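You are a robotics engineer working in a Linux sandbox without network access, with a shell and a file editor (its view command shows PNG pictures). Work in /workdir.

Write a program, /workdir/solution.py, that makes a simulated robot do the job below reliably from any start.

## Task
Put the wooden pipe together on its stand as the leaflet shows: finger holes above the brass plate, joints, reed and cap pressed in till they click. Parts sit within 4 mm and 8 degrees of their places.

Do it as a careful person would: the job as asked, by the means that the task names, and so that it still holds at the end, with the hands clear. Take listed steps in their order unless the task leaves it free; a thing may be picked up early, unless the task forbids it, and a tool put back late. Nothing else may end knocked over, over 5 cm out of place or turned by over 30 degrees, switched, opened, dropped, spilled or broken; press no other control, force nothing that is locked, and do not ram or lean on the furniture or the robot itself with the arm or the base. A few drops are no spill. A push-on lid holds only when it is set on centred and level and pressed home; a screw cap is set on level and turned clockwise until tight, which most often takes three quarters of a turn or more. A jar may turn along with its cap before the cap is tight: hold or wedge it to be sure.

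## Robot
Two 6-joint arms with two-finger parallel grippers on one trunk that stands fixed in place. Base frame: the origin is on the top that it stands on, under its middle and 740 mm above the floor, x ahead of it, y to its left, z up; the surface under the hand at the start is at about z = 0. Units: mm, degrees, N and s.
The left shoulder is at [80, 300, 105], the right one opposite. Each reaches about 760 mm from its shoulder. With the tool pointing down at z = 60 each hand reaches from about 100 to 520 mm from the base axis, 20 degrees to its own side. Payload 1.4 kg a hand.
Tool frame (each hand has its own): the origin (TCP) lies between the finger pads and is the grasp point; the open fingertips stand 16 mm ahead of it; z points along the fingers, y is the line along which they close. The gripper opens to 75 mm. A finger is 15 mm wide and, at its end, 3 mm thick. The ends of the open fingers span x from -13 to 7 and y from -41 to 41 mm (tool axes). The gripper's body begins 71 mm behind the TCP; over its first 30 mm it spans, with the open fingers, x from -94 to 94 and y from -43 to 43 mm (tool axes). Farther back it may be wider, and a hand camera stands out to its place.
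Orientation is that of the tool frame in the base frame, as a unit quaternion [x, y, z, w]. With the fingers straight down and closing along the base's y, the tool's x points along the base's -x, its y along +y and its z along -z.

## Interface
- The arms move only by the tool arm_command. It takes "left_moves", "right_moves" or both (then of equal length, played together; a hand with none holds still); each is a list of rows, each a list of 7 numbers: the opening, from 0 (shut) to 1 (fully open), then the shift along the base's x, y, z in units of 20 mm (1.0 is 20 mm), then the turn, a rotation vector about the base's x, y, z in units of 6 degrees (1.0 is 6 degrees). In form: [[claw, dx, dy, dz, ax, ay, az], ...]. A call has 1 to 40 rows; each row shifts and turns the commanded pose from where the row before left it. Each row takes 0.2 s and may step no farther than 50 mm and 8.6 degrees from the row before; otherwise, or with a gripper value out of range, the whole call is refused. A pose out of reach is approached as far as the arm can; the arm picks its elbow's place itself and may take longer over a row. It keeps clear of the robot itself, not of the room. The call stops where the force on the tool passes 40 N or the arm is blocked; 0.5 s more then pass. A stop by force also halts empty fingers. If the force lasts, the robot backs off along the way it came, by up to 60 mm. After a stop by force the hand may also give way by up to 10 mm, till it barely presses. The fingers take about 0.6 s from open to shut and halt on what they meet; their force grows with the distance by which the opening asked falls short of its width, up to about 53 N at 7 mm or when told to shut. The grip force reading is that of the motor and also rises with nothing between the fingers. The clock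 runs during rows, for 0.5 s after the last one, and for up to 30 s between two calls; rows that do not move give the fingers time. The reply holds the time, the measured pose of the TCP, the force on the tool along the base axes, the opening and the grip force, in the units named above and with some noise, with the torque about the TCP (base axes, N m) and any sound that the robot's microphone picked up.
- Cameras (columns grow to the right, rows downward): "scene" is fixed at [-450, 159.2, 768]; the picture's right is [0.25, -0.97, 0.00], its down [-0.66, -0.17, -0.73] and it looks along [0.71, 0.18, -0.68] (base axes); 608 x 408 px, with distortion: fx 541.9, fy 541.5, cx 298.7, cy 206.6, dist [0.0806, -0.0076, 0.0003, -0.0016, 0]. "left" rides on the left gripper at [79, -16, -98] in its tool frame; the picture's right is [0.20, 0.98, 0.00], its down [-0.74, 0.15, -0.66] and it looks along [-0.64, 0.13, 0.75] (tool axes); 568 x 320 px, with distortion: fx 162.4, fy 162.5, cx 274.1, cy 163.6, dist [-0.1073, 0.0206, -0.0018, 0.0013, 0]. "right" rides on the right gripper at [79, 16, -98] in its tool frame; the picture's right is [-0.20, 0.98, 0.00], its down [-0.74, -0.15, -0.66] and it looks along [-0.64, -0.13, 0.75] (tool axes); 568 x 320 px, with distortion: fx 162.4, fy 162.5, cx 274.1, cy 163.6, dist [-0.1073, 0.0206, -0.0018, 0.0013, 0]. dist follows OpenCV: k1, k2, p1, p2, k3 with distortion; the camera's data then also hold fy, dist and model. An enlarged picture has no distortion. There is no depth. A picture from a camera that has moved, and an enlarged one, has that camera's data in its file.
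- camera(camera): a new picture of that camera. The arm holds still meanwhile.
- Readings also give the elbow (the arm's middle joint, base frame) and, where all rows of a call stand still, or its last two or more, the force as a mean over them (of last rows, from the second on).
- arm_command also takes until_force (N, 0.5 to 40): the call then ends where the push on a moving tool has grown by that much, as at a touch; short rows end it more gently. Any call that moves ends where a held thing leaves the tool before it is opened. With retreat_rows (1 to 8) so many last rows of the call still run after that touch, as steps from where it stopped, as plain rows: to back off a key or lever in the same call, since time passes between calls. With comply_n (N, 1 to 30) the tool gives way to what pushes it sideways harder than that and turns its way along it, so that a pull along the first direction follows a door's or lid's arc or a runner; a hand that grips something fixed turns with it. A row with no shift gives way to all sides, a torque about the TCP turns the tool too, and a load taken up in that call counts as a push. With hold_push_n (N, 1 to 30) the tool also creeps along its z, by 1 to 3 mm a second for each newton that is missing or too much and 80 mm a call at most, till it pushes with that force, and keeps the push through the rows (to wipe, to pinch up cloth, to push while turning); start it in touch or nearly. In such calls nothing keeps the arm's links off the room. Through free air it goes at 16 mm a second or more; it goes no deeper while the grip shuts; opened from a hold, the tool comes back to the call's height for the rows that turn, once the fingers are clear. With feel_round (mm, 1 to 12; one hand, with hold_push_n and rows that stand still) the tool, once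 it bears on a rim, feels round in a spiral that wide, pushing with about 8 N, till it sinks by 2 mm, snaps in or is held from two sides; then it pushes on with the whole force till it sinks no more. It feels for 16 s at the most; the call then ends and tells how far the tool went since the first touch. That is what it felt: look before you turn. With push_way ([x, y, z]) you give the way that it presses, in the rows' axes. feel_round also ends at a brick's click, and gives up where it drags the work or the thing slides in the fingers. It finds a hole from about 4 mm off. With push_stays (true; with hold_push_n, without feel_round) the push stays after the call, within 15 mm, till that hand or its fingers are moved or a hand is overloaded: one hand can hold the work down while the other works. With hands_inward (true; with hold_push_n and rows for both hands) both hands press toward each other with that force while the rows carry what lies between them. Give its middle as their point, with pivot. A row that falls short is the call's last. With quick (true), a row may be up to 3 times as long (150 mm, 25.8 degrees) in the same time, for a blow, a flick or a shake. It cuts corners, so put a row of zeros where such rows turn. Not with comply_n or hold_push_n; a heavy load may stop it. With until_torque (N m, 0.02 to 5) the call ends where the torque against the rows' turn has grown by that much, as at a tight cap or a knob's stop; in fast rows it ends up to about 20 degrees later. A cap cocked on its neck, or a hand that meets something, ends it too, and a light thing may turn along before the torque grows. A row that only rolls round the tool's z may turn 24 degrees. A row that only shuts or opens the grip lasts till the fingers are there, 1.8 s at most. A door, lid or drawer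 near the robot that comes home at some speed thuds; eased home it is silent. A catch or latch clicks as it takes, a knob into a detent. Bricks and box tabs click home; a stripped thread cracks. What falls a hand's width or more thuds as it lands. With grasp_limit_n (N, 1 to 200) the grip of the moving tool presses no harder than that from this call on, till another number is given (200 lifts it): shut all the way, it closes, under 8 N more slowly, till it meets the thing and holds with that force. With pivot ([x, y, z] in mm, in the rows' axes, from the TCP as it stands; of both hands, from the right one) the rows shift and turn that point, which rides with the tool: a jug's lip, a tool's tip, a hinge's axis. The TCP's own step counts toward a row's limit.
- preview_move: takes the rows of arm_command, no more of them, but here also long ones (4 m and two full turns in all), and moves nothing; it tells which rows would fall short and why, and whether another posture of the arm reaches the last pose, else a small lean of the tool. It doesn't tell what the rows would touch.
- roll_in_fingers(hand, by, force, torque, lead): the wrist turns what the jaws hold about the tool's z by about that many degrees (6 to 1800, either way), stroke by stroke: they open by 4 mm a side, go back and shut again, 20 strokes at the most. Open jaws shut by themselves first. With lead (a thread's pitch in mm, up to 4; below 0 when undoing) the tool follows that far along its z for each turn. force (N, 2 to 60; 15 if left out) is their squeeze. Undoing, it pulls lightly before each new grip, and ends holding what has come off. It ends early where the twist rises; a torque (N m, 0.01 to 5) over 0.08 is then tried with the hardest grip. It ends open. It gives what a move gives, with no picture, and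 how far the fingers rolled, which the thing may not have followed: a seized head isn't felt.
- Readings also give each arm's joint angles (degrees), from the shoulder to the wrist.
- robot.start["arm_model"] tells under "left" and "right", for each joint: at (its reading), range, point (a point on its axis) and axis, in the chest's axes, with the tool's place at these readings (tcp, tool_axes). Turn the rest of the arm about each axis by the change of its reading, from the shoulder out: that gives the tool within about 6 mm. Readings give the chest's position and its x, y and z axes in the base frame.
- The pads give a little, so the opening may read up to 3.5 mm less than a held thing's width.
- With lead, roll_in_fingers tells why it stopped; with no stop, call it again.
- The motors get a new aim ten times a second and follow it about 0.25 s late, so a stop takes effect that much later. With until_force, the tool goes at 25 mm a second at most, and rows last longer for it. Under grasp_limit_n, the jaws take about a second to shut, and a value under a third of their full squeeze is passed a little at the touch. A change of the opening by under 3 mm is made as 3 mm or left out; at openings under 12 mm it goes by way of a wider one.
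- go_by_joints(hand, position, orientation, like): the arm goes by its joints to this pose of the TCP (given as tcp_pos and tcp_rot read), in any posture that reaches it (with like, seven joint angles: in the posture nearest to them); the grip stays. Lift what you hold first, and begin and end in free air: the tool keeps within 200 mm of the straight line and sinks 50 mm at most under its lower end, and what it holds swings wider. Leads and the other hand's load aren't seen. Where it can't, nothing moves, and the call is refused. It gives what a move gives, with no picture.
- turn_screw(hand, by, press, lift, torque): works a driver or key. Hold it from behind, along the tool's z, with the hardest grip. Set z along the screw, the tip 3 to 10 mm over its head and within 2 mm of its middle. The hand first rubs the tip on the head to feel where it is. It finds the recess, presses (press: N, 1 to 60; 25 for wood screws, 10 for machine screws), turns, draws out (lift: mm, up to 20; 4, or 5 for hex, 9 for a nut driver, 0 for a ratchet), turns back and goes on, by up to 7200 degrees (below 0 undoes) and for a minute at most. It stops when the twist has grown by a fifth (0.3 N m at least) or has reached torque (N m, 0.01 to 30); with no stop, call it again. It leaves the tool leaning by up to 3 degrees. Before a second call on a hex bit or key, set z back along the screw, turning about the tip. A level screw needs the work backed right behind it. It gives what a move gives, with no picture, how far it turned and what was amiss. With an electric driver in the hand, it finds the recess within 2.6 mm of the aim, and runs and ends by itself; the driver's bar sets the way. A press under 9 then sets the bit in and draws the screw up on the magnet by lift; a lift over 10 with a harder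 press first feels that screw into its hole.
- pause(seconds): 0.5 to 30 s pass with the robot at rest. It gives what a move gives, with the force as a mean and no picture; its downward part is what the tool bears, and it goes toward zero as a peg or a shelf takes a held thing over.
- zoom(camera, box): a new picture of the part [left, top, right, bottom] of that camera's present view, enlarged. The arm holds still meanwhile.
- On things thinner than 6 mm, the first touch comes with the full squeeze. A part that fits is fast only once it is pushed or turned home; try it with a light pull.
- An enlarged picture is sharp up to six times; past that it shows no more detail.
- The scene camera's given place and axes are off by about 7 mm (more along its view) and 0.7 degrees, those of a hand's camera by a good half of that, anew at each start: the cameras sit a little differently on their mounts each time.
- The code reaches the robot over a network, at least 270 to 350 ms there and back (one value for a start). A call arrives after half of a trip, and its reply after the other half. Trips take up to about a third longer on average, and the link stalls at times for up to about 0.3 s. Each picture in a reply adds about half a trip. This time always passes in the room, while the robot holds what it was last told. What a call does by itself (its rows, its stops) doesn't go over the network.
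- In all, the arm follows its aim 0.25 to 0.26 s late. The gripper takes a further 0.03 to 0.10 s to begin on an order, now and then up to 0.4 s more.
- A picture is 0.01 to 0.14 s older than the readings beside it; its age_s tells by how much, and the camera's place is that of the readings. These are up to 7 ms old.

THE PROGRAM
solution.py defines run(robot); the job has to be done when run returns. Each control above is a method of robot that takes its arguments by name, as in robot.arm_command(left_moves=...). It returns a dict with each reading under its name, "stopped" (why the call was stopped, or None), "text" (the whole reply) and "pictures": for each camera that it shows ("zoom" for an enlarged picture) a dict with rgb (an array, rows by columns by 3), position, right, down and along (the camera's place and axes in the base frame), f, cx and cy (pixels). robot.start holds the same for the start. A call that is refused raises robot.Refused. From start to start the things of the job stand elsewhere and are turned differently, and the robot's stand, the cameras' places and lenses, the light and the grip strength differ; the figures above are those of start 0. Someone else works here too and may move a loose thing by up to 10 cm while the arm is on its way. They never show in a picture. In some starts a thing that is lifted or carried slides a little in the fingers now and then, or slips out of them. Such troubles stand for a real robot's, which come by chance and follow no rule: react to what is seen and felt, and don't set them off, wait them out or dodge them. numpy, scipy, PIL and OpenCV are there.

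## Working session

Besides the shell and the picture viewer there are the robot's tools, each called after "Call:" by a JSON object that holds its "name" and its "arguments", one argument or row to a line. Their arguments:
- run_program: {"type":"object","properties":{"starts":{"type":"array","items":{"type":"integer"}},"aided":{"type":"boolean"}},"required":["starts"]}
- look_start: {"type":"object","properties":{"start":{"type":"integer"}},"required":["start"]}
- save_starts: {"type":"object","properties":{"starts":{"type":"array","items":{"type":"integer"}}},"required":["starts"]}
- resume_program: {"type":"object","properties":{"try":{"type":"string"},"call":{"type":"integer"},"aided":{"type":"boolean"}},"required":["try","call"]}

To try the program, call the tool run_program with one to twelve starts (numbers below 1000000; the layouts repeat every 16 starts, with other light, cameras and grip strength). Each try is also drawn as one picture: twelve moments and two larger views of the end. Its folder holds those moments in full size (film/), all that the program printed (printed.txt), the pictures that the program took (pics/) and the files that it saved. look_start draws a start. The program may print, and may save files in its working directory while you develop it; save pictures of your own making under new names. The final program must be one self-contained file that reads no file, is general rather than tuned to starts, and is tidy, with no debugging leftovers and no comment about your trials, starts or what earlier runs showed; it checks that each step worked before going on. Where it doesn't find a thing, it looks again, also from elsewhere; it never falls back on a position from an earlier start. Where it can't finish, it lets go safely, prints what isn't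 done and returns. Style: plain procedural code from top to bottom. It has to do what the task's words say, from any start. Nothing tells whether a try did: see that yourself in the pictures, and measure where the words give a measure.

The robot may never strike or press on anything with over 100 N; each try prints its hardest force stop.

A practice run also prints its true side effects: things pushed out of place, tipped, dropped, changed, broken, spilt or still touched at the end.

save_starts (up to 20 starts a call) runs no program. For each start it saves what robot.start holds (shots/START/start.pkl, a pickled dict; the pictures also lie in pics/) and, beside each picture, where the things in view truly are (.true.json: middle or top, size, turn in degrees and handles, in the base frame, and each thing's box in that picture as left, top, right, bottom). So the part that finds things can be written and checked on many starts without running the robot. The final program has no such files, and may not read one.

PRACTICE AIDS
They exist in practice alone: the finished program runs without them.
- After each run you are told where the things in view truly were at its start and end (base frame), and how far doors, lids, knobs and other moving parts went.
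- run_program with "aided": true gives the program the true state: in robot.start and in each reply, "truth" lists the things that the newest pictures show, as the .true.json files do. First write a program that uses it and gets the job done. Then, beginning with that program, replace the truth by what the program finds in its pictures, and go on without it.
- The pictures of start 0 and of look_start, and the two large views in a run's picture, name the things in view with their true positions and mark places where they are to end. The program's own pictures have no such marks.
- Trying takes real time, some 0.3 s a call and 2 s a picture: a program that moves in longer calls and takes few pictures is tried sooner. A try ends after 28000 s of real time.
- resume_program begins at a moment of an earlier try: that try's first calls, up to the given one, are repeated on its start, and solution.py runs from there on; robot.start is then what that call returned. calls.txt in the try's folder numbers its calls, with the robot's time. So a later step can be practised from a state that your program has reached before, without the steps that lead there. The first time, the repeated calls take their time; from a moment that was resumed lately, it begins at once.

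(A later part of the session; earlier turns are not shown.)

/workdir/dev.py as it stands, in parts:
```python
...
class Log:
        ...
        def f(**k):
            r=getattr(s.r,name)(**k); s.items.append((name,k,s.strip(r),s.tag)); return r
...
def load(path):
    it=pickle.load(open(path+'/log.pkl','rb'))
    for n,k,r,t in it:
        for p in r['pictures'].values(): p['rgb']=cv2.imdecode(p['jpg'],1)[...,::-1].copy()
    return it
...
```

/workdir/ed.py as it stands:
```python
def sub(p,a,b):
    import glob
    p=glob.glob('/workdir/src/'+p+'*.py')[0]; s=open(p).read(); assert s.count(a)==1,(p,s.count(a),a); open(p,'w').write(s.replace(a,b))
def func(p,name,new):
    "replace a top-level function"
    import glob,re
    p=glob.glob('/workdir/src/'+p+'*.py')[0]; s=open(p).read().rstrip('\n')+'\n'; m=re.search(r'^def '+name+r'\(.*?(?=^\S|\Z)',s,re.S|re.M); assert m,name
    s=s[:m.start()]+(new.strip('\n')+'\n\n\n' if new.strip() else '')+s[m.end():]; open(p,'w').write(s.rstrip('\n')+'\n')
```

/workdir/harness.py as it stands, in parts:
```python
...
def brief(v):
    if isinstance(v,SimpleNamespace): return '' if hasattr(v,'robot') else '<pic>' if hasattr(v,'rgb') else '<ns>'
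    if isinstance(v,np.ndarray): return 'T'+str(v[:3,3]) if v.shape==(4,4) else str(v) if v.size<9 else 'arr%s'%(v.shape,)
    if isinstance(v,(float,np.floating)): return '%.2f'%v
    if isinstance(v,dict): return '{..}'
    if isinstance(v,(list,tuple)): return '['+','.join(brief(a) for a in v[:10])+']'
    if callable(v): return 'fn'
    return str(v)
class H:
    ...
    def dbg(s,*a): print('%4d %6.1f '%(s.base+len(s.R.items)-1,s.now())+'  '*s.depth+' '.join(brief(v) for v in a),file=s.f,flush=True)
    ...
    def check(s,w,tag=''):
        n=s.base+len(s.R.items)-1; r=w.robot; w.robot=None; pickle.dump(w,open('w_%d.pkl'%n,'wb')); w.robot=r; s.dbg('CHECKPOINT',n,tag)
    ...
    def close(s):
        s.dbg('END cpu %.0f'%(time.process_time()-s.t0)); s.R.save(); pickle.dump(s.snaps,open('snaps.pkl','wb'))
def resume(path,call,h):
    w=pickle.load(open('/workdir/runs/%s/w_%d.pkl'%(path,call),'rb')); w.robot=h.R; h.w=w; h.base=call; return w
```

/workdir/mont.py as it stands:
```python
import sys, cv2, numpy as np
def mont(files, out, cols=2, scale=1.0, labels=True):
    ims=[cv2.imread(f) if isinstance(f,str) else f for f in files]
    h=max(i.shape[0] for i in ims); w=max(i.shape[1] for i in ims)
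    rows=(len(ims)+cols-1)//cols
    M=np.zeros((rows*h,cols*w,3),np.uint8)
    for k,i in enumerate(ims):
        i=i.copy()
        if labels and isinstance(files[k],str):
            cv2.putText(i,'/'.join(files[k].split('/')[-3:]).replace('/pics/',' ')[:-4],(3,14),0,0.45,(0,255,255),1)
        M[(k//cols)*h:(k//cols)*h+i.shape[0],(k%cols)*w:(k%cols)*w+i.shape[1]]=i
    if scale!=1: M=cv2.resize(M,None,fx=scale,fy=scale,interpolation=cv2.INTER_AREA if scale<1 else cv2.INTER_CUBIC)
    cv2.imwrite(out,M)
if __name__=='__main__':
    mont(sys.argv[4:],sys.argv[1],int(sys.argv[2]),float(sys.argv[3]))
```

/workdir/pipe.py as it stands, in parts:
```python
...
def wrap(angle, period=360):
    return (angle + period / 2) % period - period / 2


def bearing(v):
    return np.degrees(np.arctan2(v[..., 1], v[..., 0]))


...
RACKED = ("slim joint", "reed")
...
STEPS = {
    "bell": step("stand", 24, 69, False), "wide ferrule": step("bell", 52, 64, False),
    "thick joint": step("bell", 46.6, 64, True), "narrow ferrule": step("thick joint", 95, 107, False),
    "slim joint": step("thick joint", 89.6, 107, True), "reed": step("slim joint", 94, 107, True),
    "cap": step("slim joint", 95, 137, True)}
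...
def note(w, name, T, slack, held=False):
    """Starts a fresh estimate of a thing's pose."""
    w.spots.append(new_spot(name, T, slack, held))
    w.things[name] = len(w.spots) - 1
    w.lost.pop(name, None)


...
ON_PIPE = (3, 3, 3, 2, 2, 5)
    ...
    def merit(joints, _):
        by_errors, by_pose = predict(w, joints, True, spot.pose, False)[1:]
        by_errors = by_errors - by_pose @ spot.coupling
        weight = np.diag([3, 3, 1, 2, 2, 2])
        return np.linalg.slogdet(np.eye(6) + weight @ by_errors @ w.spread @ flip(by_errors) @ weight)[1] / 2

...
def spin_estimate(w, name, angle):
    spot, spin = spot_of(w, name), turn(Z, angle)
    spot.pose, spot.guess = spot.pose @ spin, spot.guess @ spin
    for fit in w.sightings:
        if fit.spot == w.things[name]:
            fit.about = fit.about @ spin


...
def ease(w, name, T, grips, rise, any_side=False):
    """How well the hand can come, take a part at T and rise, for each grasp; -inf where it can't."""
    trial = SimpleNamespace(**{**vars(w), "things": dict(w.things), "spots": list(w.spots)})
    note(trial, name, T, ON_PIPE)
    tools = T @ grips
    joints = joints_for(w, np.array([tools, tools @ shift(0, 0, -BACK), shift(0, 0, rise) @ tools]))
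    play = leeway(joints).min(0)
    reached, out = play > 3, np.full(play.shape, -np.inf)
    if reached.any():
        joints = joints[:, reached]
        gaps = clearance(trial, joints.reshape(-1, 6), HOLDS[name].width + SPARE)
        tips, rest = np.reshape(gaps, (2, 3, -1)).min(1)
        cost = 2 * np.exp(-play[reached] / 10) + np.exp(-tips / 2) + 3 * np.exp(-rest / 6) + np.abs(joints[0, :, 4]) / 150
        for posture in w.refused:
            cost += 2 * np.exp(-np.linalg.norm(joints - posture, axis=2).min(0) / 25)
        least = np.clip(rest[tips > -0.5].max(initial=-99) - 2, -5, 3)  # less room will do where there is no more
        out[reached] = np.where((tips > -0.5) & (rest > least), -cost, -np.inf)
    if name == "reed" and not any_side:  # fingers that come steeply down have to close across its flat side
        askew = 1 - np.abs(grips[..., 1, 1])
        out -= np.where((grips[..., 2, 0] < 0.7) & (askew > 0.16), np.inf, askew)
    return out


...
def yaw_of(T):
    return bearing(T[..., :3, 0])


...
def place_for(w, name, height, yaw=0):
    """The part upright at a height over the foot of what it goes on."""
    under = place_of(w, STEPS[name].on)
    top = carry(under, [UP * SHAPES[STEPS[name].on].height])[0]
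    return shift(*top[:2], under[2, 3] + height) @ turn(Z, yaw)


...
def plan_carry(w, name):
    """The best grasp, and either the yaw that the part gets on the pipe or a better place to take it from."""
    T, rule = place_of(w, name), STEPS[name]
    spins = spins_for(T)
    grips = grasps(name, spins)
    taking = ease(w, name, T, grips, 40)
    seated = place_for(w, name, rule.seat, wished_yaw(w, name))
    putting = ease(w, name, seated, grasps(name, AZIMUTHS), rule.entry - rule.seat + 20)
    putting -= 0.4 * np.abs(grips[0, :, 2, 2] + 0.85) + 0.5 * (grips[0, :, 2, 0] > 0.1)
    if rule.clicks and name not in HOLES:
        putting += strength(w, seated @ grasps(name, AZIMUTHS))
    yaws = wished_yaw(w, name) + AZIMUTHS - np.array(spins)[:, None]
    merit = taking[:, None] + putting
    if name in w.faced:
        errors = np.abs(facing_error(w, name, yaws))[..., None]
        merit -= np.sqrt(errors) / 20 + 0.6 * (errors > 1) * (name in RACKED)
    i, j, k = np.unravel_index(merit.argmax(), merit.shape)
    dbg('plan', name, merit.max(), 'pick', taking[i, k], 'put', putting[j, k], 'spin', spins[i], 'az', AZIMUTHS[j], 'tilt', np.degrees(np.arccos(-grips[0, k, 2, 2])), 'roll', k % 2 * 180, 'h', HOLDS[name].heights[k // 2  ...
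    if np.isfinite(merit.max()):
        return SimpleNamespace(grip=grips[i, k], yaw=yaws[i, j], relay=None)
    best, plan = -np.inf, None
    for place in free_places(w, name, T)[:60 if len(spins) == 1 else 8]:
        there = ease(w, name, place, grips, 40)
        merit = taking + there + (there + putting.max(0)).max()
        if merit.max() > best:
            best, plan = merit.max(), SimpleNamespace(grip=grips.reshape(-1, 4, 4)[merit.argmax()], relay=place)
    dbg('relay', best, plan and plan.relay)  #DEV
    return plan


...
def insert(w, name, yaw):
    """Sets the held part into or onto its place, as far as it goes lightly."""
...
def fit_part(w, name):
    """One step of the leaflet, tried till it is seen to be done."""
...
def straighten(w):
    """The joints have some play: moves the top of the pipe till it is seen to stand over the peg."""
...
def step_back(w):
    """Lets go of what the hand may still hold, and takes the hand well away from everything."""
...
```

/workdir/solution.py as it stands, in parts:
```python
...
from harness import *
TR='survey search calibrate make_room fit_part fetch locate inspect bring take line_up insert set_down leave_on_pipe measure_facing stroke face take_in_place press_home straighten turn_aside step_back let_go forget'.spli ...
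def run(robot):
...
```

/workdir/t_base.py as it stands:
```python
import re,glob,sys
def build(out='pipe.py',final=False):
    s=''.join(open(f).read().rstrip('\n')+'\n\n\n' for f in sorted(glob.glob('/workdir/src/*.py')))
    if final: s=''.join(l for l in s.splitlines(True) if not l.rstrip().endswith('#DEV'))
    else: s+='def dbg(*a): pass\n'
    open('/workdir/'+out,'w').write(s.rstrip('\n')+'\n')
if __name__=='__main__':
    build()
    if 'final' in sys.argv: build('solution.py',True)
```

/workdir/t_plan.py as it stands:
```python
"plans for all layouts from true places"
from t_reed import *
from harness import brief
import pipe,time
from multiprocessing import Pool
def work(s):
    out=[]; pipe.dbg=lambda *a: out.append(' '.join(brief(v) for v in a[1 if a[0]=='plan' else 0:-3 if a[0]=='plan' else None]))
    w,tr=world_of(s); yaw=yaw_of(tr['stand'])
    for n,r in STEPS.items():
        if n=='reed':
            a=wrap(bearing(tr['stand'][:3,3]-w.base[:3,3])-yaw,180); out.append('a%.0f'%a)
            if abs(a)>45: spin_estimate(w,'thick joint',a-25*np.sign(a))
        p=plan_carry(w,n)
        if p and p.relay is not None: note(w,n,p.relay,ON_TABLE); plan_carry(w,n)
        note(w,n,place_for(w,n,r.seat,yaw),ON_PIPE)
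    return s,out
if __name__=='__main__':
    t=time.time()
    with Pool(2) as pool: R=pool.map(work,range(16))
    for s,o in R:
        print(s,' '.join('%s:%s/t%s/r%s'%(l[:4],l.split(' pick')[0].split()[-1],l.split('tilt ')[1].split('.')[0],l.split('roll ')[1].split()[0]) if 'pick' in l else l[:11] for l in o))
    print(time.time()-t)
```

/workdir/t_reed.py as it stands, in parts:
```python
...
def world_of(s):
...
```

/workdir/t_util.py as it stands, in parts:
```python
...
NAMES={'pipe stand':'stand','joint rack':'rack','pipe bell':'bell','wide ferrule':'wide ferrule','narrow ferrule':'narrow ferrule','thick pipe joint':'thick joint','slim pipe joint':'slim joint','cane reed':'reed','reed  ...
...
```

```bash
cd /workdir && export OMP_NUM_THREADS=1 && cat > tmp/e1.py <<'E'
from ed import *
sub('l_','''        least = np.clip(rest[tips > -0.5].max(initial=-99) - 2, -5, 3)  # less room will do where there is no more
''','''        least = np.clip(rest[tips > -0.5].max(initial=-99) - 2, -11, 3)  # less room will do where there is no more
''')
sub('l_','''    if np.isfinite(merit.max()):
        return SimpleNamespace(grip=grips[i, k], yaw=yaws[i, j], relay=None)
    best, plan = -np.inf, None
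    for place''','''    best, plan = merit.max() + 0.5, None
    if np.isfinite(best):
        plan = SimpleNamespace(grip=grips[i, k], yaw=yaws[i, j], relay=None)
    if best > -4 or (plan and name in RACKED):
        return plan
    for place''')
E
PYTHONPATH=. python3 tmp/e1.py && python3 t_base.py && python3 t_plan.py | cut -c1-250; python3 - <<'E'
from t_reed import *
import pipe
from harness import brief
pipe.dbg=lambda *a: print('   ',' '.join(brief(v) for v in a))
w=pickle.load(open('runs/015_start13/w_468.pkl','rb')); p=plan_carry(w,'narrow ferrule')
for s in (0,3,4,13,10):
    w,tr=world_of(s); yaw=yaw_of(tr['stand'])
    for n,r in list(STEPS.items())[:5]: note(w,n,place_for(w,n,r.seat,yaw),ON_PIPE)
    a=wrap(bearing(tr['stand'][:3,3]-w.base[:3,3])-yaw,180)
    if abs(a)>45: spin_estimate(w,'thick joint',a-25*np.sign(a))
    print(s, np.hypot(*(tr['reed']-w.base)[:2,3]),np.hypot(*(tr['stand']-w.base)[:2,3])); plan_carry(w,'reed')
E
```

```text
0 bell:-3.14/t15/r0 wide:-0.91/t22/r0 thic:-3.96/t90/r0 narr:-1.35/t30/r0 slim:-3.91/t37/r0 a-42 reed:-4.74/t45/r0 cap :-2.46/t90/r0
1 bell:-3.26/t22/r0 wide:-0.78/t30/r0 thic:-1.52/t90/r0 narr:-5.02/t37/r180 relay -3.20 narr:-1.12/t30/r0 slim:-2.73/t45/r0 a-51 reed:-3.47/t45/r0 cap :-2.85/t75/r0
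2 bell:-3.06/t52/r0 wide:-0.95/t37/r0 thic:-2.16/t60/r0 narr:-1.06/t30/r0 slim:-2.74/t52/r0 a-78 reed:-3.82/t52/r0 cap :-4.40/t75/r180
3 bell:-3.14/t15/r0 wide:-1.07/t15/r0 thic:-2.26/t67/r0 narr:-inf/t0/r0 relay -3.20 narr:-1.43/t30/r0 slim:-2.61/t52/r0 a50 reed:-4.85/t52/r0 cap :-3.93/t67/r0
4 bell:-3.25/t22/r0 wide:-0.79/t30/r0 thic:-2.53/t67/r180 narr:-1.15/t30/r0 slim:-3.91/t30/r0 a85 reed:-5.22/t45/r0 cap :-2.82/t90/r0
5 bell:-3.12/t15/r0 wide:-1.09/t22/r0 thic:-3.09/t67/r180 narr:-1.48/t30/r0 slim:-2.10/t60/r0 a-31 reed:-4.32/t52/r0 cap :-inf/t0/r0 relay -3.88 cap :-2.88/t67/r0
6 bell:-3.24/t22/r0 wide:-1.31/t15/r0 thic:-1.79/t90/r0 narr:-4.57/t37/r180 relay -2.11 narr:-1.07/t30/r0 slim:-2.33/t60/r0 a52 reed:-2.98/t45/r0 cap :-2.70/t75/r0
7 bell:-3.09/t15/r0 wide:-0.84/t15/r0 thic:-1.94/t60/r0 narr:-1.00/t30/r0 slim:-2.19/t67/r0 a81 reed:-3.06/t52/r0 cap :-2.52/t90/r0
8 bell:-3.12/t15/r0 wide:-1.04/t15/r0 thic:-2.25/t75/r0 narr:-1.14/t37/r0 slim:-1.60/t60/r0 a-15 reed:-3.63/t52/r0 cap :-inf/t0/r0 relay -3.67 cap :-2.66/t75/r0
9 bell:-3.11/t15/r0 wide:-1.52/t7/r0 thic:-1.99/t67/r0 narr:-1.35/t30/r0 slim:-2.19/t60/r0 a37 reed:-3.76/t52/r0 cap :-inf/t0/r0 relay -4.60 cap :-2.55/t60/r0
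10 bell:-3.16/t15/r0 wide:-0.95/t15/r0 thic:-inf/t0/r0 relay -3.40 thic:-1.60/t75/r0 narr:-1.34/t30/r0 slim:-1.83/t52/r0 a-40 reed:-2.82/t52/r0 cap :-2.52/t60/r0
11 bell:-3.11/t15/r0 wide:-0.88/t15/r0 thic:-4.04/t52/r180 narr:-2.17/t22/r0 slim:-1.08/t60/r0 a53 reed:-4.11/t45/r0 cap :-inf/t0/r0 relay -3.70 cap :-2.71/t82/r0
12 bell:-3.20/t52/r0 wide:-0.98/t15/r0 thic:-1.63/t67/r0 narr:-1.25/t30/r0 slim:-1.79/t60/r0 a6 reed:-2.82/t45/r0 cap :-3.95/t97/r0
13 bell:-3.13/t15/r0 wide:-0.96/t15/r0 thic:-3.46/t82/r0 narr:-2.07/t22/r0 slim:-1.37/t60/r0 a19 reed:-4.65/t45/r0 cap :-4.81/t82/r0 relay -4.31
14 bell:-3.32/t15/r0 wide:-0.92/t15/r0 thic:-2.17/t75/r0 narr:-4.63/t37/r180 relay -2.93 narr:-1.34/t30/r0 slim:-2.46/t60/r0 a-55 reed:-3.22/t52/r0 cap :-2.75/t90/r0
15 bell:-3.09/t15/r0 wide:-0.94/t15/r0 thic:-inf/t0/r0 relay -3.35 thic:-1.62/t67/r0 narr:-3.20/t30/r180 slim:-1.65/t60/r0 a-3 reed:-2.73/t45/r0 cap :-2.41/t82/r0
29.955621242523193
    plan narrow ferrule -inf pick -inf put -inf spin 0 az 0 tilt 0.00 roll 0 h 8 feasible 2 57
    relay -10.97 T[ 164.6 -104.4    0.0]
0 170.55790805471318 370.1634773988379
    plan reed -4.74 pick -1.29 put -2.58 spin 10 az 340 tilt 45.00 roll 0 h 21 feasible 69 42
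3 460.33900551658667 215.1704362759417
    plan reed -4.85 pick -1.17 put -3.68 spin 30 az 210 tilt 52.50 roll 0 h 21 feasible 33 11
4 178.61970775925036 251.20509548972132
    plan reed -5.22 pick -1.01 put -3.39 spin 0 az 20 tilt 45.00 roll 0 h 21 feasible 88 25
13 567.1119818871755 226.32851108821987
    plan reed -4.65 pick -0.70 put -3.95 spin 20 az 20 tilt 45.00 roll 0 h 21 feasible 7 19
10 519.3938775149356 356.2751745491117
    plan reed -2.82 pick -0.85 put -1.98 spin 340 az 340 tilt 52.50 roll 0 h 21 feasible 31 44
```

```bash
cd /workdir && cat dev.py; ls tmp/*.py; grep CHECKPOINT runs/015_start14/trace.txt | head -20; grep CHECKPOINT runs/015_start1/trace.txt | head -20; cat t_end.py t_lean.py
```

```text
"development helpers: logging wrapper round the robot and simple moves"
import numpy as np, pickle, time, cv2
from kin import *
class Log:
    def __init__(s,robot):
        s.r=robot; s.start=robot.start; s.Refused=robot.Refused; s.items=[('start',{},s.strip(robot.start),'')]; s.tag=''; s.n=0
    def strip(s,r):
        o={k:v for k,v in r.items() if k not in('pictures','text')}
        o['pictures']={k:{**{a:b for a,b in p.items() if a!='rgb'},'jpg':cv2.imencode('.jpg',p['rgb'][...,::-1],[1,97,cv2.IMWRITE_JPEG_SAMPLING_FACTOR,cv2.IMWRITE_JPEG_SAMPLING_FACTOR_444])[1]} for k,p in r.get('pictures',{}).items()}
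        o['text']=r.get('text')
        return o
    def __getattr__(s,name):
        def f(**k):
            r=getattr(s.r,name)(**k); s.items.append((name,k,s.strip(r),s.tag)); return r
        return f
    def save(s): pickle.dump(s.items,open('log.pkl','wb'))
def load(path):
    it=pickle.load(open(path+'/log.pkl','rb'))
    for n,k,r,t in it:
        for p in r['pictures'].values(): p['rgb']=cv2.imdecode(p['jpg'],1)[...,::-1].copy()
    return it
def rd(r,h): return pose(Rot.from_quat(r[h+'_tcp_rot']).as_matrix(),r[h+'_tcp_pos'])
def project(p,X):
    d=np.atleast_2d(X)-p['position']; z=d@p['along']; x=d@p['right']/z; y=d@p['down']/z
    if 'dist' in p:
        k1,k2,p1,p2,k3=p['dist']; r2=x*x+y*y; g=1+r2*(k1+r2*(k2+r2*k3))
        x,y=x*g+2*p1*x*y+p2*(r2+2*x*x),y*g+p1*(r2+2*y*y)+2*p2*x*y
    return np.c_[p['f']*x+p['cx'],p.get('fy',p['f'])*y+p['cy']]
class Arm:
    def __init__(s,robot,h):
        s.R=robot; s.h=h; s.side=1 if h=='left' else -1; s.last=robot.start; s.cmd=rd(s.last,h); s.claw=1
    def rows(s,Ts,**k):
        rows=[]
        for T in Ts:
            dp=T[:3,3]-s.cmd[:3,3]; dr=Rot.from_matrix(T[:3,:3]@s.cmd[:3,:3].T).as_rotvec(degrees=True)
            n=int(max(1,np.ceil(max(np.linalg.norm(dp)/k.get('step',45),np.linalg.norm(dr)/8))))
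            rows+=[[s.claw,*map(float,dp/n/20),*map(float,dr/n/6)]]*n; s.cmd=T.copy()
        k.pop('step',0)
        for i in range(0,len(rows),40):
            s.last=s.R.arm_command(**{s.h+'_moves':rows[i:i+40]},**k)
            if s.last['stopped']: print('STOP',s.last['stopped']); break
        return s.last
    def joints(s,T):
        a=ik(s.cmd,s.side); b=ik(T,s.side); n=int(np.abs(b-a).max()/6)+1
        return s.rows([fk(a+(b-a)*(i+1)/n,s.side) for i in range(n)])
    def err(s):
        T=rd(s.last,s.h); return (T[:3,3]-s.cmd[:3,3]).round(1), Rot.from_matrix(T[:3,:3]@s.cmd[:3,:3].T).as_rotvec(degrees=True).round(1)
tmp/a.py
tmp/e1.py
tmp/sol_full.py
  46  101.4 CHECKPOINT 46 make_room
  46  101.4 CHECKPOINT 46 fit_part
 101  178.3 CHECKPOINT 101 fit_part
 145  232.9 CHECKPOINT 145 fit_part
 192  292.9   CHECKPOINT 192 face
 235  363.6   CHECKPOINT 235 take_in_place
 262  405.0   CHECKPOINT 262 face
 270  414.1 CHECKPOINT 270 fit_part
 336  509.5 CHECKPOINT 336 fit_part
 404  613.0   CHECKPOINT 404 face
 416  621.6   CHECKPOINT 416 take_in_place
 440  664.8   CHECKPOINT 440 face
 500  757.4 CHECKPOINT 500 fit_part
3558  896.6 CHECKPOINT 3558 
 106  238.2 CHECKPOINT 106 make_room
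 106  238.2 CHECKPOINT 106 fit_part
 164  314.5 CHECKPOINT 164 fit_part
 211  376.5 CHECKPOINT 211 fit_part
 273  469.4   CHECKPOINT 273 face
 337  574.5   CHECKPOINT 337 take_in_place
 362  615.7   CHECKPOINT 362 face
 370  625.6 CHECKPOINT 370 fit_part
 443  726.1 CHECKPOINT 443 fit_part
3412  795.1 CHECKPOINT 3412 
"python3 t_end.py 013 : end state of aided runs against the stand"
from t_util import *
import glob,re
def ends(run):
    it=pickle.load(open(run+'/log.pkl','rb')); k={}
    for n,a,r,t in it:
        for x in r.get('truth') or []: k[NAMES[x['name']]]=x
    return k
for run in sorted(glob.glob('runs/%s_*'%sys.argv[1]),key=lambda r:int(r.split('start')[1])):
    k=ends(run); s=k['stand']
    print(run[5:],' | '.join('%s %+.0f,%+.0f,%.0f t%.1f'%(n[:4],k[n]['centre'][0]-s['centre'][0],k[n]['centre'][1]-s['centre'][1],k[n]['centre'][2],k[n]['tilt'])+(' y%+.0f'%wrap(k[n]['yaw']-s['yaw'],180 if n=='reed' else 360) if n in('thick joint','slim joint','reed') else '') for n in('bell','thick joint','slim joint','reed','cap') if n in k))
"estimated against true offset of the parts from the stand's axis at each checkpoint"
from t_util import *
import glob,re
for run in sorted(glob.glob('runs/%s_*'%sys.argv[1]),key=lambda r:int(r.split('start')[1])):
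    it=pickle.load(open(run+'/log.pkl','rb')); k={}; hist=[]
    for n,a,r,t in it:
        for x in r.get('truth') or []: k={**k,NAMES[x['name']]:x}
        hist.append(k)
    out=[]
    for c in sorted(int(f.split('w_')[1][:-4]) for f in glob.glob(run+'/w_*.pkl')):
        w=pickle.load(open(f'{run}/w_{c}.pkl','rb')); top=[n for n in STEPS if n in w.clicked and n in w.things]
        if not top or c>=len(hist): continue
        n=top[-1]; t=hist[c]; S=place_of(w,'stand'); e=(turn(Z,t['stand']['yaw'])@inverse(S)@[*middle_of(w,n),1])[:2]; e2=turn(Z,t['stand']['yaw']-yaw_of(S))[:2,:2]@(middle_of(w,n)-S[:3,3])[:2]
        tr=np.subtract(t[n]['centre'],t['stand']['centre'])[:2]
        s='%s %s/%s'%(n[:2],tr,e2-tr)
        if not out or out[-1]!=s: out.append(s)
    print(run[9:],*out)
```

```bash
cd /workdir && python3 - <<'E'
s=open('dev.py').read()
s=s.replace("""        def f(**k):
""","""        def f(**k):
            if len(s.items)>2000: raise RuntimeError('too many calls')
""")
open('dev.py','w').write(s)
E
cat > tmp/sol_res.py <<'E'
import sys; sys.path.insert(0,'/workdir')
from harness import *
TR='survey search calibrate make_room fit_part fetch locate inspect bring take line_up insert set_down leave_on_pipe measure_facing stroke face take_in_place press_home straighten turn_aside step_back let_go forget'.split(); Q='go_look travel observe'.split()
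RUN,CALL,FIRST='015_start14',500,'reed'
def run(robot):
    h=H(robot,TR+Q,quiet=Q,checkpoints=['fit_part','face','take_in_place','make_room','straighten'])
    try:
        w=resume(RUN,CALL,h); names=list(P.STEPS)
        for n in names[names.index(FIRST):]:
            if not P.fit_part(w,n): print('failed',n); break
        else: print('straight',P.straighten(w))
        P.step_back(w); h.check(w)
    except Exception: h.dbg(traceback.format_exc()); print(traceback.format_exc()[-400:])
    h.close()
E
cp tmp/sol_res.py solution.py
```

```text
(no output)
```

Call:
{"name": "resume_program", "arguments": {
  "try": "015_start14",
  "call": 500,
  "aided": true
}}

```text
start 14: the program ran to its end; ended at 1157 s after 234 calls; force stops 0; side effects: none; picture: runs/016_start14/film.png
truly, at the start (base frame, mm): pipe stand middle [277.0, -123.0, 34.0], turned 94.0 degrees; pipe bell middle [94.0, -68.0, 32.0], turned -125.0 degrees; wide ferrule middle [251.0, -316.0, 6.0], turned -153.0 degrees; narrow ferrule middle [141.0, -241.0, 6.0], turned 40.0 degrees; thick pipe joint middle [371.0, -267.0, 15.0], turned 102.0 degrees; slim pipe joint middle [266.0, -487.0, 61.0], turned -96.0 degrees; cane reed middle [295.0, -537.0, 33.0], turned -61.0 degrees; reed cap middle [194.0, -222.0, 12.0], turned 139.0 degrees; joint rack middle [266.0, -487.0, 12.0], turned -61.0 degrees; leaflet middle [476.0, -16.0, 133.0], turned -46.0 degrees
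truly, at the end (base frame, mm): pipe stand middle [277.0, -123.0, 34.0], turned 94.0 degrees; pipe bell middle [277.0, -123.0, 56.0], turned -118.0 degrees; wide ferrule middle [277.0, -122.0, 82.0], turned -108.0 degrees; narrow ferrule middle [277.0, -123.0, 172.0], turned -116.0 degrees; thick pipe joint middle [277.0, -123.0, 125.0], turned 91.0 degrees; slim pipe joint middle [277.0, -123.0, 215.0], turned 91.0 degrees; reed cap middle [277.0, -123.0, 283.0], turned -155.0 degrees; joint rack middle [266.0, -487.0, 12.0], turned -61.0 degrees; leaflet middle [476.0, -16.0, 133.0], turned -46.0 degrees
straight True
```

```bash
cd /workdir && grep -v "recheck\|travel\|go_look" runs/016_start14/trace.txt | cut -c1-170 | head -170; python3 t_end.py 016
```

```text
 500  758.4 CHECKPOINT 500 fit_part
 500  758.4 fit_part(reed)
 500  758.4   turn_aside(60,120)
 500  758.4     stroke(thick joint,-24.83)
 500  758.4       stroke -24.83 1.05 az 310 tilt 75.00
 500  758.4       take(thick joint,T[-3.4  4.1 81.4])
 510  776.8         gripped 27.00 [ 0.1  1.3  0.3  0.1 -0.2  0.1]
 510  776.8        -> True
 513  781.0       turned [-0.4  0.0  0.3  0.3 -0.2 -0.4] F [-1.8 -0.1  0.4]
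 515  784.9      -> True
 515  784.9   fetch(reed)
 515  784.9     locate(reed)
 515  784.9       inspect(reed)
 521  799.3         twins reed 3.96 3.30 2.48 2.59 2.55 3.23
 521  799.3        -> True
 521  799.3      -> True
 521  799.3     plan reed -3.33 pick -0.99 put -2.34 spin 340 az 340 tilt 52.50 roll 0 h 21 feasible 76 35
 521  799.3     bring(reed,<ns>)
 521  799.3       take(reed,T[-8.7  3.2 30.8])
 529  812.7         gripped 8.10 [ 0.2 -0.5 -0.7 -0.0 -0.3 -0.1]
 529  812.7        -> True
 535  822.8       insert(reed,68.67)
 535  822.8         line_up(reed,68.67,113.00)
 537  822.8           miss [  2.5  -0.2 -13.4  -0.5   0.7   0.5]
 541  828.1           miss [ 0.3 -0.2  0.1 -0.3  0.4  0.0]
 543  831.7          -> True
 549  838.6         lower [-0.5  1.4 11.2 -0.0 -0.0 -0.1] F [ 1.0 -0.9  0.3]
 550  839.9         lower [-0.3  0.1  7.4 -0.1  0.2 -0.1] F [0.9 0.7 1.3]
 551  841.1         lower [-0.7  0.2  4.8 -0.1  0.1 -0.1] F [1.0 0.2 1.8]
 552  842.3         lower [-0.7  1.6  1.9  0.1 -0.1 -0.0] F [-0.1 -0.7  0.2]
 553  843.4         lower [ 0.9  2.7  1.7  0.4 -0.7 -0.1] F [-0.1 -0.6  3.0]
 554  844.8         bear 2.50 [ 0.6 -0.8  0.1  0.0  0.2  0.3] F [-0.8  0.3  4.3] w 8.10 True strain 0.13 1
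 555  846.4         eased [-1.9  0.1  1.3 -0.1 -0.2  0.0] F [ 0.0 -1.2 -2.3]
 555  846.4         inserted reed 97.12 [0.0 0.0]
 555  846.4        -> True
 555  846.4       press_home(reed)
 557  849.1         bear 2.50 [ 0.7 -0.4  0.3  0.3 -0.2 -0.1] F [-0.1 -0.1  4.8] w 8.10 True strain 0.10 1
 558  850.6         bear 5.00 [-0.1 -0.5  0.0  0.0  0.0 -0.3] F [-0.7 -0.4  4.8] w 8.10 True strain 0.20 1
 559  852.0         bear 7.50 [-0.7  0.1  0.5  0.2 -0.1  0.1] F [ 0.9 -0.5  9.5] w 8.10 True strain 0.29 1
 560  853.5         bear 10.00 [-1.5 -1.8 -2.8 -0.6  0.8 -0.1] F [-0.2  1.4  7.9] w 8.10 True strain 0.36 1
 561  855.0         bear 12.50 [-0.1  0.9 -1.7  0.2 -0.3 -0.1] F [ 0.1 -2.1 15.0] w 8.10 True strain 0.46 1
 562  856.4         bear 15.00 [ 0.1 -0.2 -3.1  0.0  0.2  0.2] F [-0.5  0.6 16.4] w 8.10 True strain 0.55 1
 563  857.8         bear 17.50 [ 0.4  0.1 -4.7 -0.2  0.1  0.1] F [ 0.7  0.6 19.8] w 8.10 True strain 0.64 1
 564  859.3         bear 20.00 [ 0.1 -0.7 -5.9 -0.2  0.2 -0.1] F [-0.2 -0.4 22.7] w 8.10 True strain 0.73 1
 565  860.7         bear 22.50 [-0.0 -0.8 -5.2  0.2 -0.1  0.1] F [-1.4  0.3 26.0] w 8.10 True strain 0.83 1
 566  862.8         bear 25.00 [-0.9  0.9 -6.3  0.1  0.0  0.0] F [-0.1 -2.3 23.3] w 8.10 True strain 0.83 4
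 567  864.7         TEXT stopped in row 6 (right hand): the arm was blocked (hand on something outside); the commanded pose is now the measured one
 567  864.7         bear 27.50 [13.1  9.9  6.5  3.0 -4.3  0.2] F [-0.7 -2.5  5.7] w 8.10 False strain 0.00 4
 568  866.5         eased [-5.7 -5.5 -5.0 -1.9  2.5 -0.0] F [0.3 0.6 1.5]
 568  866.5       leave_on_pipe(reed)
 570  870.5   inspect(reed,20)
 578  881.6     twins reed 3.66 2.97 2.87 2.29 2.18 3.01
 578  881.6    -> True
 578  881.6   on pipe reed [-2.0 -2.1  1.1] tilt 1.54
 578  881.6   CHECKPOINT 578 face
 578  881.6   face(reed)
 578  881.6     facing error 8.59
 578  881.6     stroke(reed,8.59)
 578  881.6       stroke 8.59 1.12 az 350 tilt 75.00
 578  881.6       take(reed,T[-11.6   2.1  26.8])
 588  897.6         gripped 8.10 [ 0.0  1.0  0.3  0.1 -0.0  0.2]
 588  897.6        -> True
 592  902.0       turned [ 0.3 -0.1  0.3 -0.1 -0.1  0.0] F [-1.5  0.9  1.0]
 594  905.8      -> True
 594  905.8     inspect(reed,20)
 600  915.4       twins reed 3.58 2.59 2.61 2.15 2.27 3.01
 600  915.4      -> True
 600  915.4     facing error -1.56
 600  915.4    -> True
 600  915.4   CHECKPOINT 600 take_in_place
 600  915.4   take_in_place(reed)
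 600  915.4     in place -1.90 tilt 75.00
 600  915.4     take(reed,T[-11.6   2.1  26.8])
 609  928.3       gripped 8.10 [ 0.1  0.6 -0.3  0.2 -0.0 -0.0]
 609  928.3      -> True
 609  928.3    -> True
 609  928.3   press_home(reed)
 611  931.0     bear 2.50 [-1.1 -0.9  0.4 -0.1  0.0 -0.3] F [ 0.6 -0.3  4.0] w 8.10 True strain 0.11 1
 612  932.4     bear 5.00 [-1.0 -1.7 -1.4 -0.3  0.6 -0.3] F [ 1.3 -0.1  4.7] w 8.10 True strain 0.19 1
 613  933.9     bear 7.50 [ 0.7 -0.1 -0.9  0.1 -0.3  0.0] F [ 0.4 -0.4  9.0] w 8.10 True strain 0.30 1
 614  935.4     bear 10.00 [ 0.1 -0.6 -1.7  0.1  0.1 -0.2] F [-0.2  0.6 10.5] w 8.10 True strain 0.41 1
 615  936.9     bear 12.50 [-0.3  0.6 -1.2 -0.0  0.0  0.1] F [-1.1  0.4 13.7] w 8.10 True strain 0.51 1
 616  938.4     bear 15.00 [-1.5  0.7 -1.6 -0.1  0.2  0.2] F [-0.3  0.4 16.1] w 8.10 True strain 0.61 1
 617  939.9     bear 17.50 [-1.1  0.2 -3.2 -0.3  0.6  0.4] F [ 0.4  0.1 17.2] w 8.10 True strain 0.70 1
 618  941.4     TEXT heard: snap
 618  941.4     bear 20.00 [-2.1 -0.2 -5.0 -0.1  0.7  0.3] F [ 1.1 -0.6 21.7] w 8.10 True strain 0.78 1
 619  947.0     eased [-0.3  1.0 -4.4  0.5 -0.0 -0.0] F [-0.9 -0.9  0.2]
 619  947.0   leave_on_pipe(reed)
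 621  950.9   inspect(reed,20)
 627  960.4     twins reed 3.61 2.96 2.61 2.19 2.21 3.16
 627  960.4    -> True
 627  960.4   on pipe reed [-0.3 -0.9 -0.1] tilt 0.93
 627  960.4   CHECKPOINT 627 face
 627  960.4   face(thick joint)
 627  960.4     measure_facing([thick joint])
 630  966.5       holes thick joint 6 1.47 0.72 3
 630  966.5       holes at 6.63 yaw 75.31 stand 93.87
 631  966.5       holes thick joint 235 0.02 0.52 3
 634  972.8       holes thick joint 0 1.05 0.45 3
 634  972.8       holes at 0.13 yaw 75.44 stand 93.87
 635  972.8       holes thick joint 0 0.00 -0.72 0
 635  972.8       yaws [75.3 75.4] stand 93.88
 635  972.8     facing error 18.50
 635  972.8     stroke(thick joint,18.50)
 635  972.8       stroke 18.50 0.87 az 300 tilt 67.50
 635  972.8       take(thick joint,T[-2.7  4.7 82.1])
 643  992.0         gripped 27.00 [ 1.0 -0.1 -0.2 -0.1 -0.1 -0.4]
 643  992.0        -> True
 646  996.1       turned [ 0.3  0.5  0.3  0.3 -0.2 -0.0] F [-0.9  0.9  0.1]
 648  999.9      -> True
 648  999.9     measure_facing([thick joint])
 652 1011.5       holes thick joint 358 0.85 0.55 3
 652 1011.5       holes at -1.13 yaw 92.73 stand 93.85
 653 1011.5       holes thick joint 201 0.04 0.65 3
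 656 1014.8       holes thick joint 359 0.71 0.45 3
 656 1014.8       holes at -1.01 yaw 91.72 stand 93.86
 657 1014.8       holes thick joint 223 0.01 0.49 3
 657 1014.8       yaws [92.7 91.7] stand 93.86
 657 1014.8     facing error 1.63
 657 1014.8    -> True
 657 1014.8  -> True
 657 1014.8 CHECKPOINT 657 fit_part
 657 1014.8 fit_part(cap)
 657 1014.8   fetch(cap)
 657 1014.8     locate(cap)
 657 1014.8       inspect(cap)
 663 1032.7         twins cap 4.32 3.24
 663 1032.7        -> True
 663 1032.7      -> True
 663 1032.7     plan cap -2.93 pick -0.72 put -2.21 spin 0.00 az 290 tilt 90.00 roll 0 h 24 feasible 24 127
 663 1032.7     bring(cap,<ns>)
 663 1032.7       take(cap,T[-8.0 -0.0 22.0])
 671 1045.5         gripped 22.90 [ 0.0 -0.2  0.5 -0.0 -0.0  0.3]
 671 1045.5        -> True
 677 1059.0       insert(cap,383.86)
 677 1059.0         line_up(cap,383.86,143)
 679 1059.0           miss [ -0.2  -0.5 -14.3  -0.1   0.1  -0.0]
 681 1063.4          -> True
 682 1066.4         line_up(cap,383.86,113.00)
 684 1066.4           miss [ 1.1  0.3  0.6 -0.1  0.0  0.0]
 685 1068.8          -> True
 688 1072.3         lower [ 0.0  0.6 11.3  0.2 -0.1  0.0] F [ 0.5 -0.1  0.4]
 689 1073.6         lower [ 1.0  0.4  7.5  0.1 -0.0 -0.2] F [0.5 1.2 0.9]
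 690 1074.8         lower [-0.0  0.3  4.1  0.2 -0.1  0.0] F [-0.5  0.3  0.6]
 691 1076.0         lower [ 0.1  0.7  2.0  0.4 -0.2 -0.1] F [0.9 0.4 1.0]
 692 1077.1         lower [ 0.2  1.0  1.8  0.5 -0.3 -0.0] F [ 0.2 -0.6  1.1]
 693 1078.7         bear 2.50 [ 0.8 -0.8 -1.5 -0.3  0.1  0.3] F [-1.3 -0.2  3.5] w 22.90 True strain 0.14 1
 694 1080.4         eased [ 0.9 -0.0 -0.5  0.1 -0.5 -0.0] F [-0.3  0.1  1.9]
 694 1080.4         inserted cap 96.47 [0.0 0.0]
 694 1080.4        -> True
 694 1080.4       press_home(cap)
 696 1083.2         bear 2.50 [-1.4  0.9 -0.2  0.1  0.1 -0.1] F [ 1.0 -0.3  4.3] w 22.90 True strain 0.13 1
 697 1084.8         bear 5.00 [-0.3  1.5 -1.2 -0.3  0.2 -0.1] F [-1.2  0.0  4.6] w 22.90 True strain 0.24 1
 698 1086.5         TEXT heard: snap
 698 1086.5         bear 7.50 [ 0.4  1.6 -2.5 -0.6  0.2  0.5] F [-2.3 -0.7  6.6] w 22.90 True strain 0.34 1
 699 1089.8         eased [ 0.8  0.5 -2.1 -0.1 -0.2 -0.2] F [-0.8 -0.3  0.9]
 699 1089.8       leave_on_pipe(cap)
 701 1093.7   inspect(cap,20)
 707 1102.4     twins cap 3.74 2.65
 707 1102.4    -> True
 707 1102.4   on pipe cap [ 1.6  0.4 -1.1] tilt 0.87
 707 1102.4   CHECKPOINT 707 face
 707 1102.4   face(thick joint)
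 707 1102.4     measure_facing([thick joint])
 710 1107.5       holes thick joint 1 1.52 0.60 3
 710 1107.5       holes at 1.37 yaw 93.60 stand 93.85
 711 1107.5       holes thick joint 161 0.08 0.71 3
 715 1120.0       holes thick joint 358 0.85 0.33 3
 716 1120.0       holes thick joint 135 0.03 0.56 3
 719 1123.1       holes thick joint 358 1.02 0.50 3
016_start14 bell +0,+0,56 t0.0 | thic +0,+0,125 t0.0 y-3 | slim +0,+0,215 t0.0 y-3 | reed +0,+0,277 t0.0 y-3 | cap +0,+0,283 t0.0
```

```bash
cd /workdir && tail -12 runs/016_start14/trace.txt | cut -c1-150; python3 - <<'E'
from t_util import *
it=pickle.load(open('runs/016_start14/log.pkl','rb'))
last=None
for i,(n,a,r,t) in enumerate(it):
    k={NAMES[x['name']]:x for x in r.get('truth') or []}
    s=' | '.join('%s %s t%s y%s'%(m[:4],k[m]['centre'],k[m]['tilt'],k[m]['yaw']) for m in('stand','slim joint','reed') if m in k)
    if 35<i<130 and s and s!=last: print(500+i,n,s); last=s
print(it[66][1]['right_moves'].__len__(), it[67][2]['text'])
E
cat t_snap.py
```

```text
 731 1151.2       travel([ 24.6 -19.7  85.0  58.3 -17.5 -45.6]) -> True
 731 1151.2     go_look([ 277.3 -122.4  281.0],159.11,fn) -> True
 732 1151.2     recheck cap hand 1.47 1.57 133 surprise 6.92 [-0.1  0.0  0.2 -0.2 -0.3  0.0]
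 732 1151.2     twins cap 3.75 2.55
 732 1151.2    -> True
 732 1151.2   lean [0.3 0.1 0.0] beyond [0.0 0.0 0.0]
 732 1151.2  -> True
 732 1151.2 step_back()
 734 1157.2     travel([-33.3  -5.7 107.0  82.3 -44.0 -55.6]) -> True
 734 1157.2   go_look([ 276.8 -122.4  135.0],330,fn) -> True
 734 1157.2 CHECKPOINT 734 
 734 1157.2 END cpu 30
536 zoom stan [277.0, -123.0, 34.0] t0 y94.0 | slim [276.0, -124.0, 215.0] t0 y76.0 | reed [273.0, -124.0, 309.0] t0 y65.0
538 arm_command stan [277.0, -123.0, 34.0] t0 y94.0 | slim [276.0, -124.0, 215.0] t0 y76.0 | reed [274.0, -123.0, 294.0] t1 y66.0
539 arm_command stan [277.0, -123.0, 34.0] t0 y94.0 | slim [276.0, -124.0, 215.0] t0 y76.0 | reed [276.0, -123.0, 295.0] t1 y65.0
542 arm_command stan [277.0, -123.0, 34.0] t0 y94.0 | slim [276.0, -124.0, 215.0] t0 y76.0 | reed [275.0, -124.0, 296.0] t1 y65.0
543 arm_command stan [277.0, -123.0, 34.0] t0 y94.0 | slim [276.0, -124.0, 215.0] t0 y76.0 | reed [276.0, -124.0, 295.0] t1 y65.0
544 arm_command stan [277.0, -123.0, 34.0] t0 y94.0 | slim [276.0, -124.0, 215.0] t0 y76.0 | reed [276.0, -125.0, 290.0] t1 y65.0
545 arm_command stan [277.0, -123.0, 34.0] t0 y94.0 | slim [276.0, -124.0, 215.0] t0 y76.0 | reed [277.0, -124.0, 291.0] t1 y65.0
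548 arm_command stan [277.0, -123.0, 34.0] t0 y94.0 | slim [276.0, -124.0, 215.0] t0 y76.0 | reed [275.0, -125.0, 290.0] t1 y65.0
549 arm_command stan [277.0, -123.0, 34.0] t0 y94.0 | slim [276.0, -124.0, 215.0] t0 y76.0 | reed [277.0, -123.0, 287.0] t1 y65.0
550 arm_command stan [277.0, -123.0, 34.0] t0 y94.0 | slim [276.0, -124.0, 215.0] t0 y76.0 | reed [276.0, -124.0, 283.0] t1 y65.0
551 arm_command stan [277.0, -123.0, 34.0] t0 y94.0 | slim [276.0, -124.0, 215.0] t0 y76.0 | reed [276.0, -124.0, 281.0] t1 y65.0
552 arm_command stan [277.0, -123.0, 34.0] t0 y94.0 | slim [276.0, -123.0, 215.0] t0 y76.0 | reed [276.0, -123.0, 278.0] t1 y65.0
553 arm_command stan [277.0, -123.0, 34.0] t0 y94.0 | slim [278.0, -122.0, 215.0] t0 y76.0 | reed [278.0, -122.0, 278.0] t0 y65.0
554 arm_command stan [277.0, -123.0, 34.0] t0 y94.0 | slim [277.0, -123.0, 215.0] t1 y76.0 | reed [278.0, -122.0, 278.0] t0 y65.0
555 arm_command stan [277.0, -123.0, 34.0] t0 y94.0 | slim [276.0, -123.0, 215.0] t1 y76.0 | reed [276.0, -122.0, 279.0] t0 y65.0
556 arm_command stan [277.0, -123.0, 34.0] t0 y94.0 | slim [276.0, -123.0, 215.0] t1 y76.0 | reed [276.0, -122.0, 280.0] t0 y65.0
557 arm_command stan [277.0, -123.0, 34.0] t0 y94.0 | slim [276.0, -123.0, 215.0] t1 y76.0 | reed [276.0, -122.0, 278.0] t0 y65.0
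558 arm_command stan [277.0, -123.0, 34.0] t0 y94.0 | slim [276.0, -123.0, 215.0] t1 y76.0 | reed [276.0, -122.0, 278.0] t1 y65.0
559 arm_command stan [277.0, -123.0, 34.0] t0 y94.0 | slim [276.0, -123.0, 215.0] t1 y76.0 | reed [275.0, -122.0, 278.0] t1 y65.0
560 arm_command stan [277.0, -123.0, 34.0] t0 y94.0 | slim [275.0, -124.0, 215.0] t1 y76.0 | reed [274.0, -123.0, 278.0] t1 y65.0
561 arm_command stan [277.0, -123.0, 34.0] t0 y94.0 | slim [276.0, -123.0, 215.0] t1 y76.0 | reed [276.0, -122.0, 278.0] t1 y65.0
562 arm_command stan [277.0, -123.0, 34.0] t0 y94.0 | slim [276.0, -123.0, 214.0] t0 y76.0 | reed [276.0, -122.0, 278.0] t1 y65.0
563 arm_command stan [277.0, -123.0, 34.0] t0 y94.0 | slim [276.0, -123.0, 214.0] t0 y76.0 | reed [276.0, -122.0, 277.0] t1 y64.0
564 arm_command stan [277.0, -123.0, 34.0] t0 y94.0 | slim [276.0, -123.0, 214.0] t0 y76.0 | reed [275.0, -123.0, 277.0] t1 y63.0
566 arm_command stan [277.0, -123.0, 34.0] t0 y94.0 | slim [276.0, -123.0, 214.0] t0 y76.0 | reed [276.0, -122.0, 277.0] t1 y63.0
567 arm_command stan [277.0, -123.0, 34.0] t0 y94.0 | slim [286.0, -115.0, 216.0] t5 y76.0 | reed [289.0, -112.0, 290.0] t5 y64.0
568 arm_command stan [277.0, -123.0, 34.0] t0 y94.0 | slim [272.0, -126.0, 215.0] t2 y75.0 | reed [270.0, -126.0, 278.0] t1 y63.0
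569 arm_command stan [277.0, -123.0, 34.0] t0 y94.0 | slim [274.0, -125.0, 215.0] t2 y75.0 | reed [272.0, -126.0, 278.0] t2 y59.0
588 arm_command stan [277.0, -123.0, 34.0] t0 y94.0 | slim [274.0, -125.0, 215.0] t1 y75.0 | reed [274.0, -127.0, 278.0] t1 y61.0
590 arm_command stan [277.0, -123.0, 34.0] t0 y94.0 | slim [274.0, -125.0, 215.0] t1 y75.0 | reed [274.0, -126.0, 279.0] t1 y70.0
591 arm_command stan [277.0, -123.0, 34.0] t0 y94.0 | slim [275.0, -125.0, 215.0] t1 y75.0 | reed [274.0, -126.0, 278.0] t2 y70.0
592 arm_command stan [277.0, -123.0, 34.0] t0 y94.0 | slim [275.0, -125.0, 215.0] t1 y75.0 | reed [274.0, -126.0, 278.0] t1 y70.0
609 arm_command stan [277.0, -123.0, 34.0] t0 y94.0 | slim [275.0, -125.0, 215.0] t1 y75.0 | reed [275.0, -126.0, 278.0] t1 y74.0
611 arm_command stan [277.0, -123.0, 34.0] t0 y94.0 | slim [275.0, -126.0, 215.0] t1 y75.0 | reed [274.0, -127.0, 278.0] t1 y74.0
612 arm_command stan [277.0, -123.0, 34.0] t0 y94.0 | slim [274.0, -126.0, 215.0] t2 y75.0 | reed [273.0, -128.0, 278.0] t1 y74.0
613 arm_command stan [277.0, -123.0, 34.0] t0 y94.0 | slim [275.0, -126.0, 215.0] t1 y75.0 | reed [274.0, -127.0, 278.0] t2 y74.0
614 arm_command stan [277.0, -123.0, 34.0] t0 y94.0 | slim [275.0, -125.0, 215.0] t1 y75.0 | reed [274.0, -127.0, 278.0] t2 y74.0
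615 arm_command stan [277.0, -123.0, 34.0] t0 y94.0 | slim [275.0, -125.0, 215.0] t1 y75.0 | reed [274.0, -126.0, 278.0] t2 y74.0
616 arm_command stan [277.0, -123.0, 34.0] t0 y94.0 | slim [274.0, -125.0, 215.0] t1 y75.0 | reed [273.0, -126.0, 278.0] t1 y74.0
617 arm_command stan [277.0, -123.0, 34.0] t0 y94.0 | slim [275.0, -125.0, 215.0] t1 y75.0 | reed [273.0, -126.0, 278.0] t1 y75.0
618 arm_command stan [277.0, -123.0, 34.0] t0 y94.0 | slim [274.0, -126.0, 215.0] t2 y75.0 | reed [273.0, -127.0, 277.0] t2 y75.0
619 arm_command stan [277.0, -123.0, 34.0] t0 y94.0 | slim [276.0, -125.0, 215.0] t1 y75.0 | reed [275.0, -125.0, 277.0] t2 y74.0
620 arm_command stan [277.0, -123.0, 34.0] t0 y94.0 | slim [275.0, -125.0, 215.0] t1 y75.0 | reed [275.0, -125.0, 277.0] t1 y74.0
6 t: 864.7
left_tcp_pos: [299.0, 242.6, 148.3]
left_tcp_rot: [0.001, 1.0, -0.001, -0.003]
left_ft_force: [-0.3, -0.9, 0.2]
left_moment: [0.0, 0.0, 0.03]
left_width: 75.1
left_grasp_force: 0.0
left_joint angles: [11.4, 4.0, 0.0, 95.2, 81.0, 89.9, 11.3]
left_elbow: [98.1, 292.1, 368.0]
right_tcp_pos: [282.1, -115.8, 300.4]
right_tcp_rot: [-0.345, 0.807, 0.186, 0.442]
right_ft_force: [-0.7, -2.5, 5.7]
right_moment: [0.04, -0.09, -0.01]
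right_width: 8.1
right_grasp_force: 41.4
right_joint angles: [35.5, -28.1, 0.0, 100.9, 50.5, 81.1, -6.0]
right_elbow: [-25.1, -361.0, 338.0]
right joints allow a turn about the tool's z of: [130.0, -120.0]
chest position: [-0.0, 0.0, 105.1]
chest axes: [[1.0, 0.0, 0.0001], [0.0, 1.0, 0.0], [-0.0001, 0.0, 1.0]]
stops so far: 1
stopped in row 6 (right hand): the arm was blocked (hand on something outside); the commanded pose is now the measured one
"forces at the snaps"
import sys,glob,re
for run in sorted([r for a in sys.argv[1:] for r in glob.glob('runs/%s_*'%a)],key=lambda r:int(r.split('start')[1])):
    L=open(run+'/trace.txt').read().split('\n'); part=None; out=[]; last=None; snap=False; plan=''
    for l in L:
        m=re.search(r'fit_part\((.*?)\)',l)
        if m: part=m.group(1)
        if 'heard' in l and 'snap' in l: snap=True
        m=re.search(r'bear ([\d.]+) \[(.*?)\] F \[(.*?)\]',l)
        if m:
            cur=(float(m.group(1)),float(m.group(2).split()[2]),float(m.group(3).split()[2]))
            if snap: out.append('%s SNAP cmd %.0f F %.0f->%.0f'%(part[:5],cur[0],last[2] if last else 0,cur[2])); snap=False; cur=None
            last=cur
        if 'eased' in l:
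            if last and last[0]>8: out.append('%s none cmd %.0f F %.0f z %.0f'%(part[:5],last[0],last[2],last[1]))
            last=None
    print(run[5:],' | '.join(out))
```

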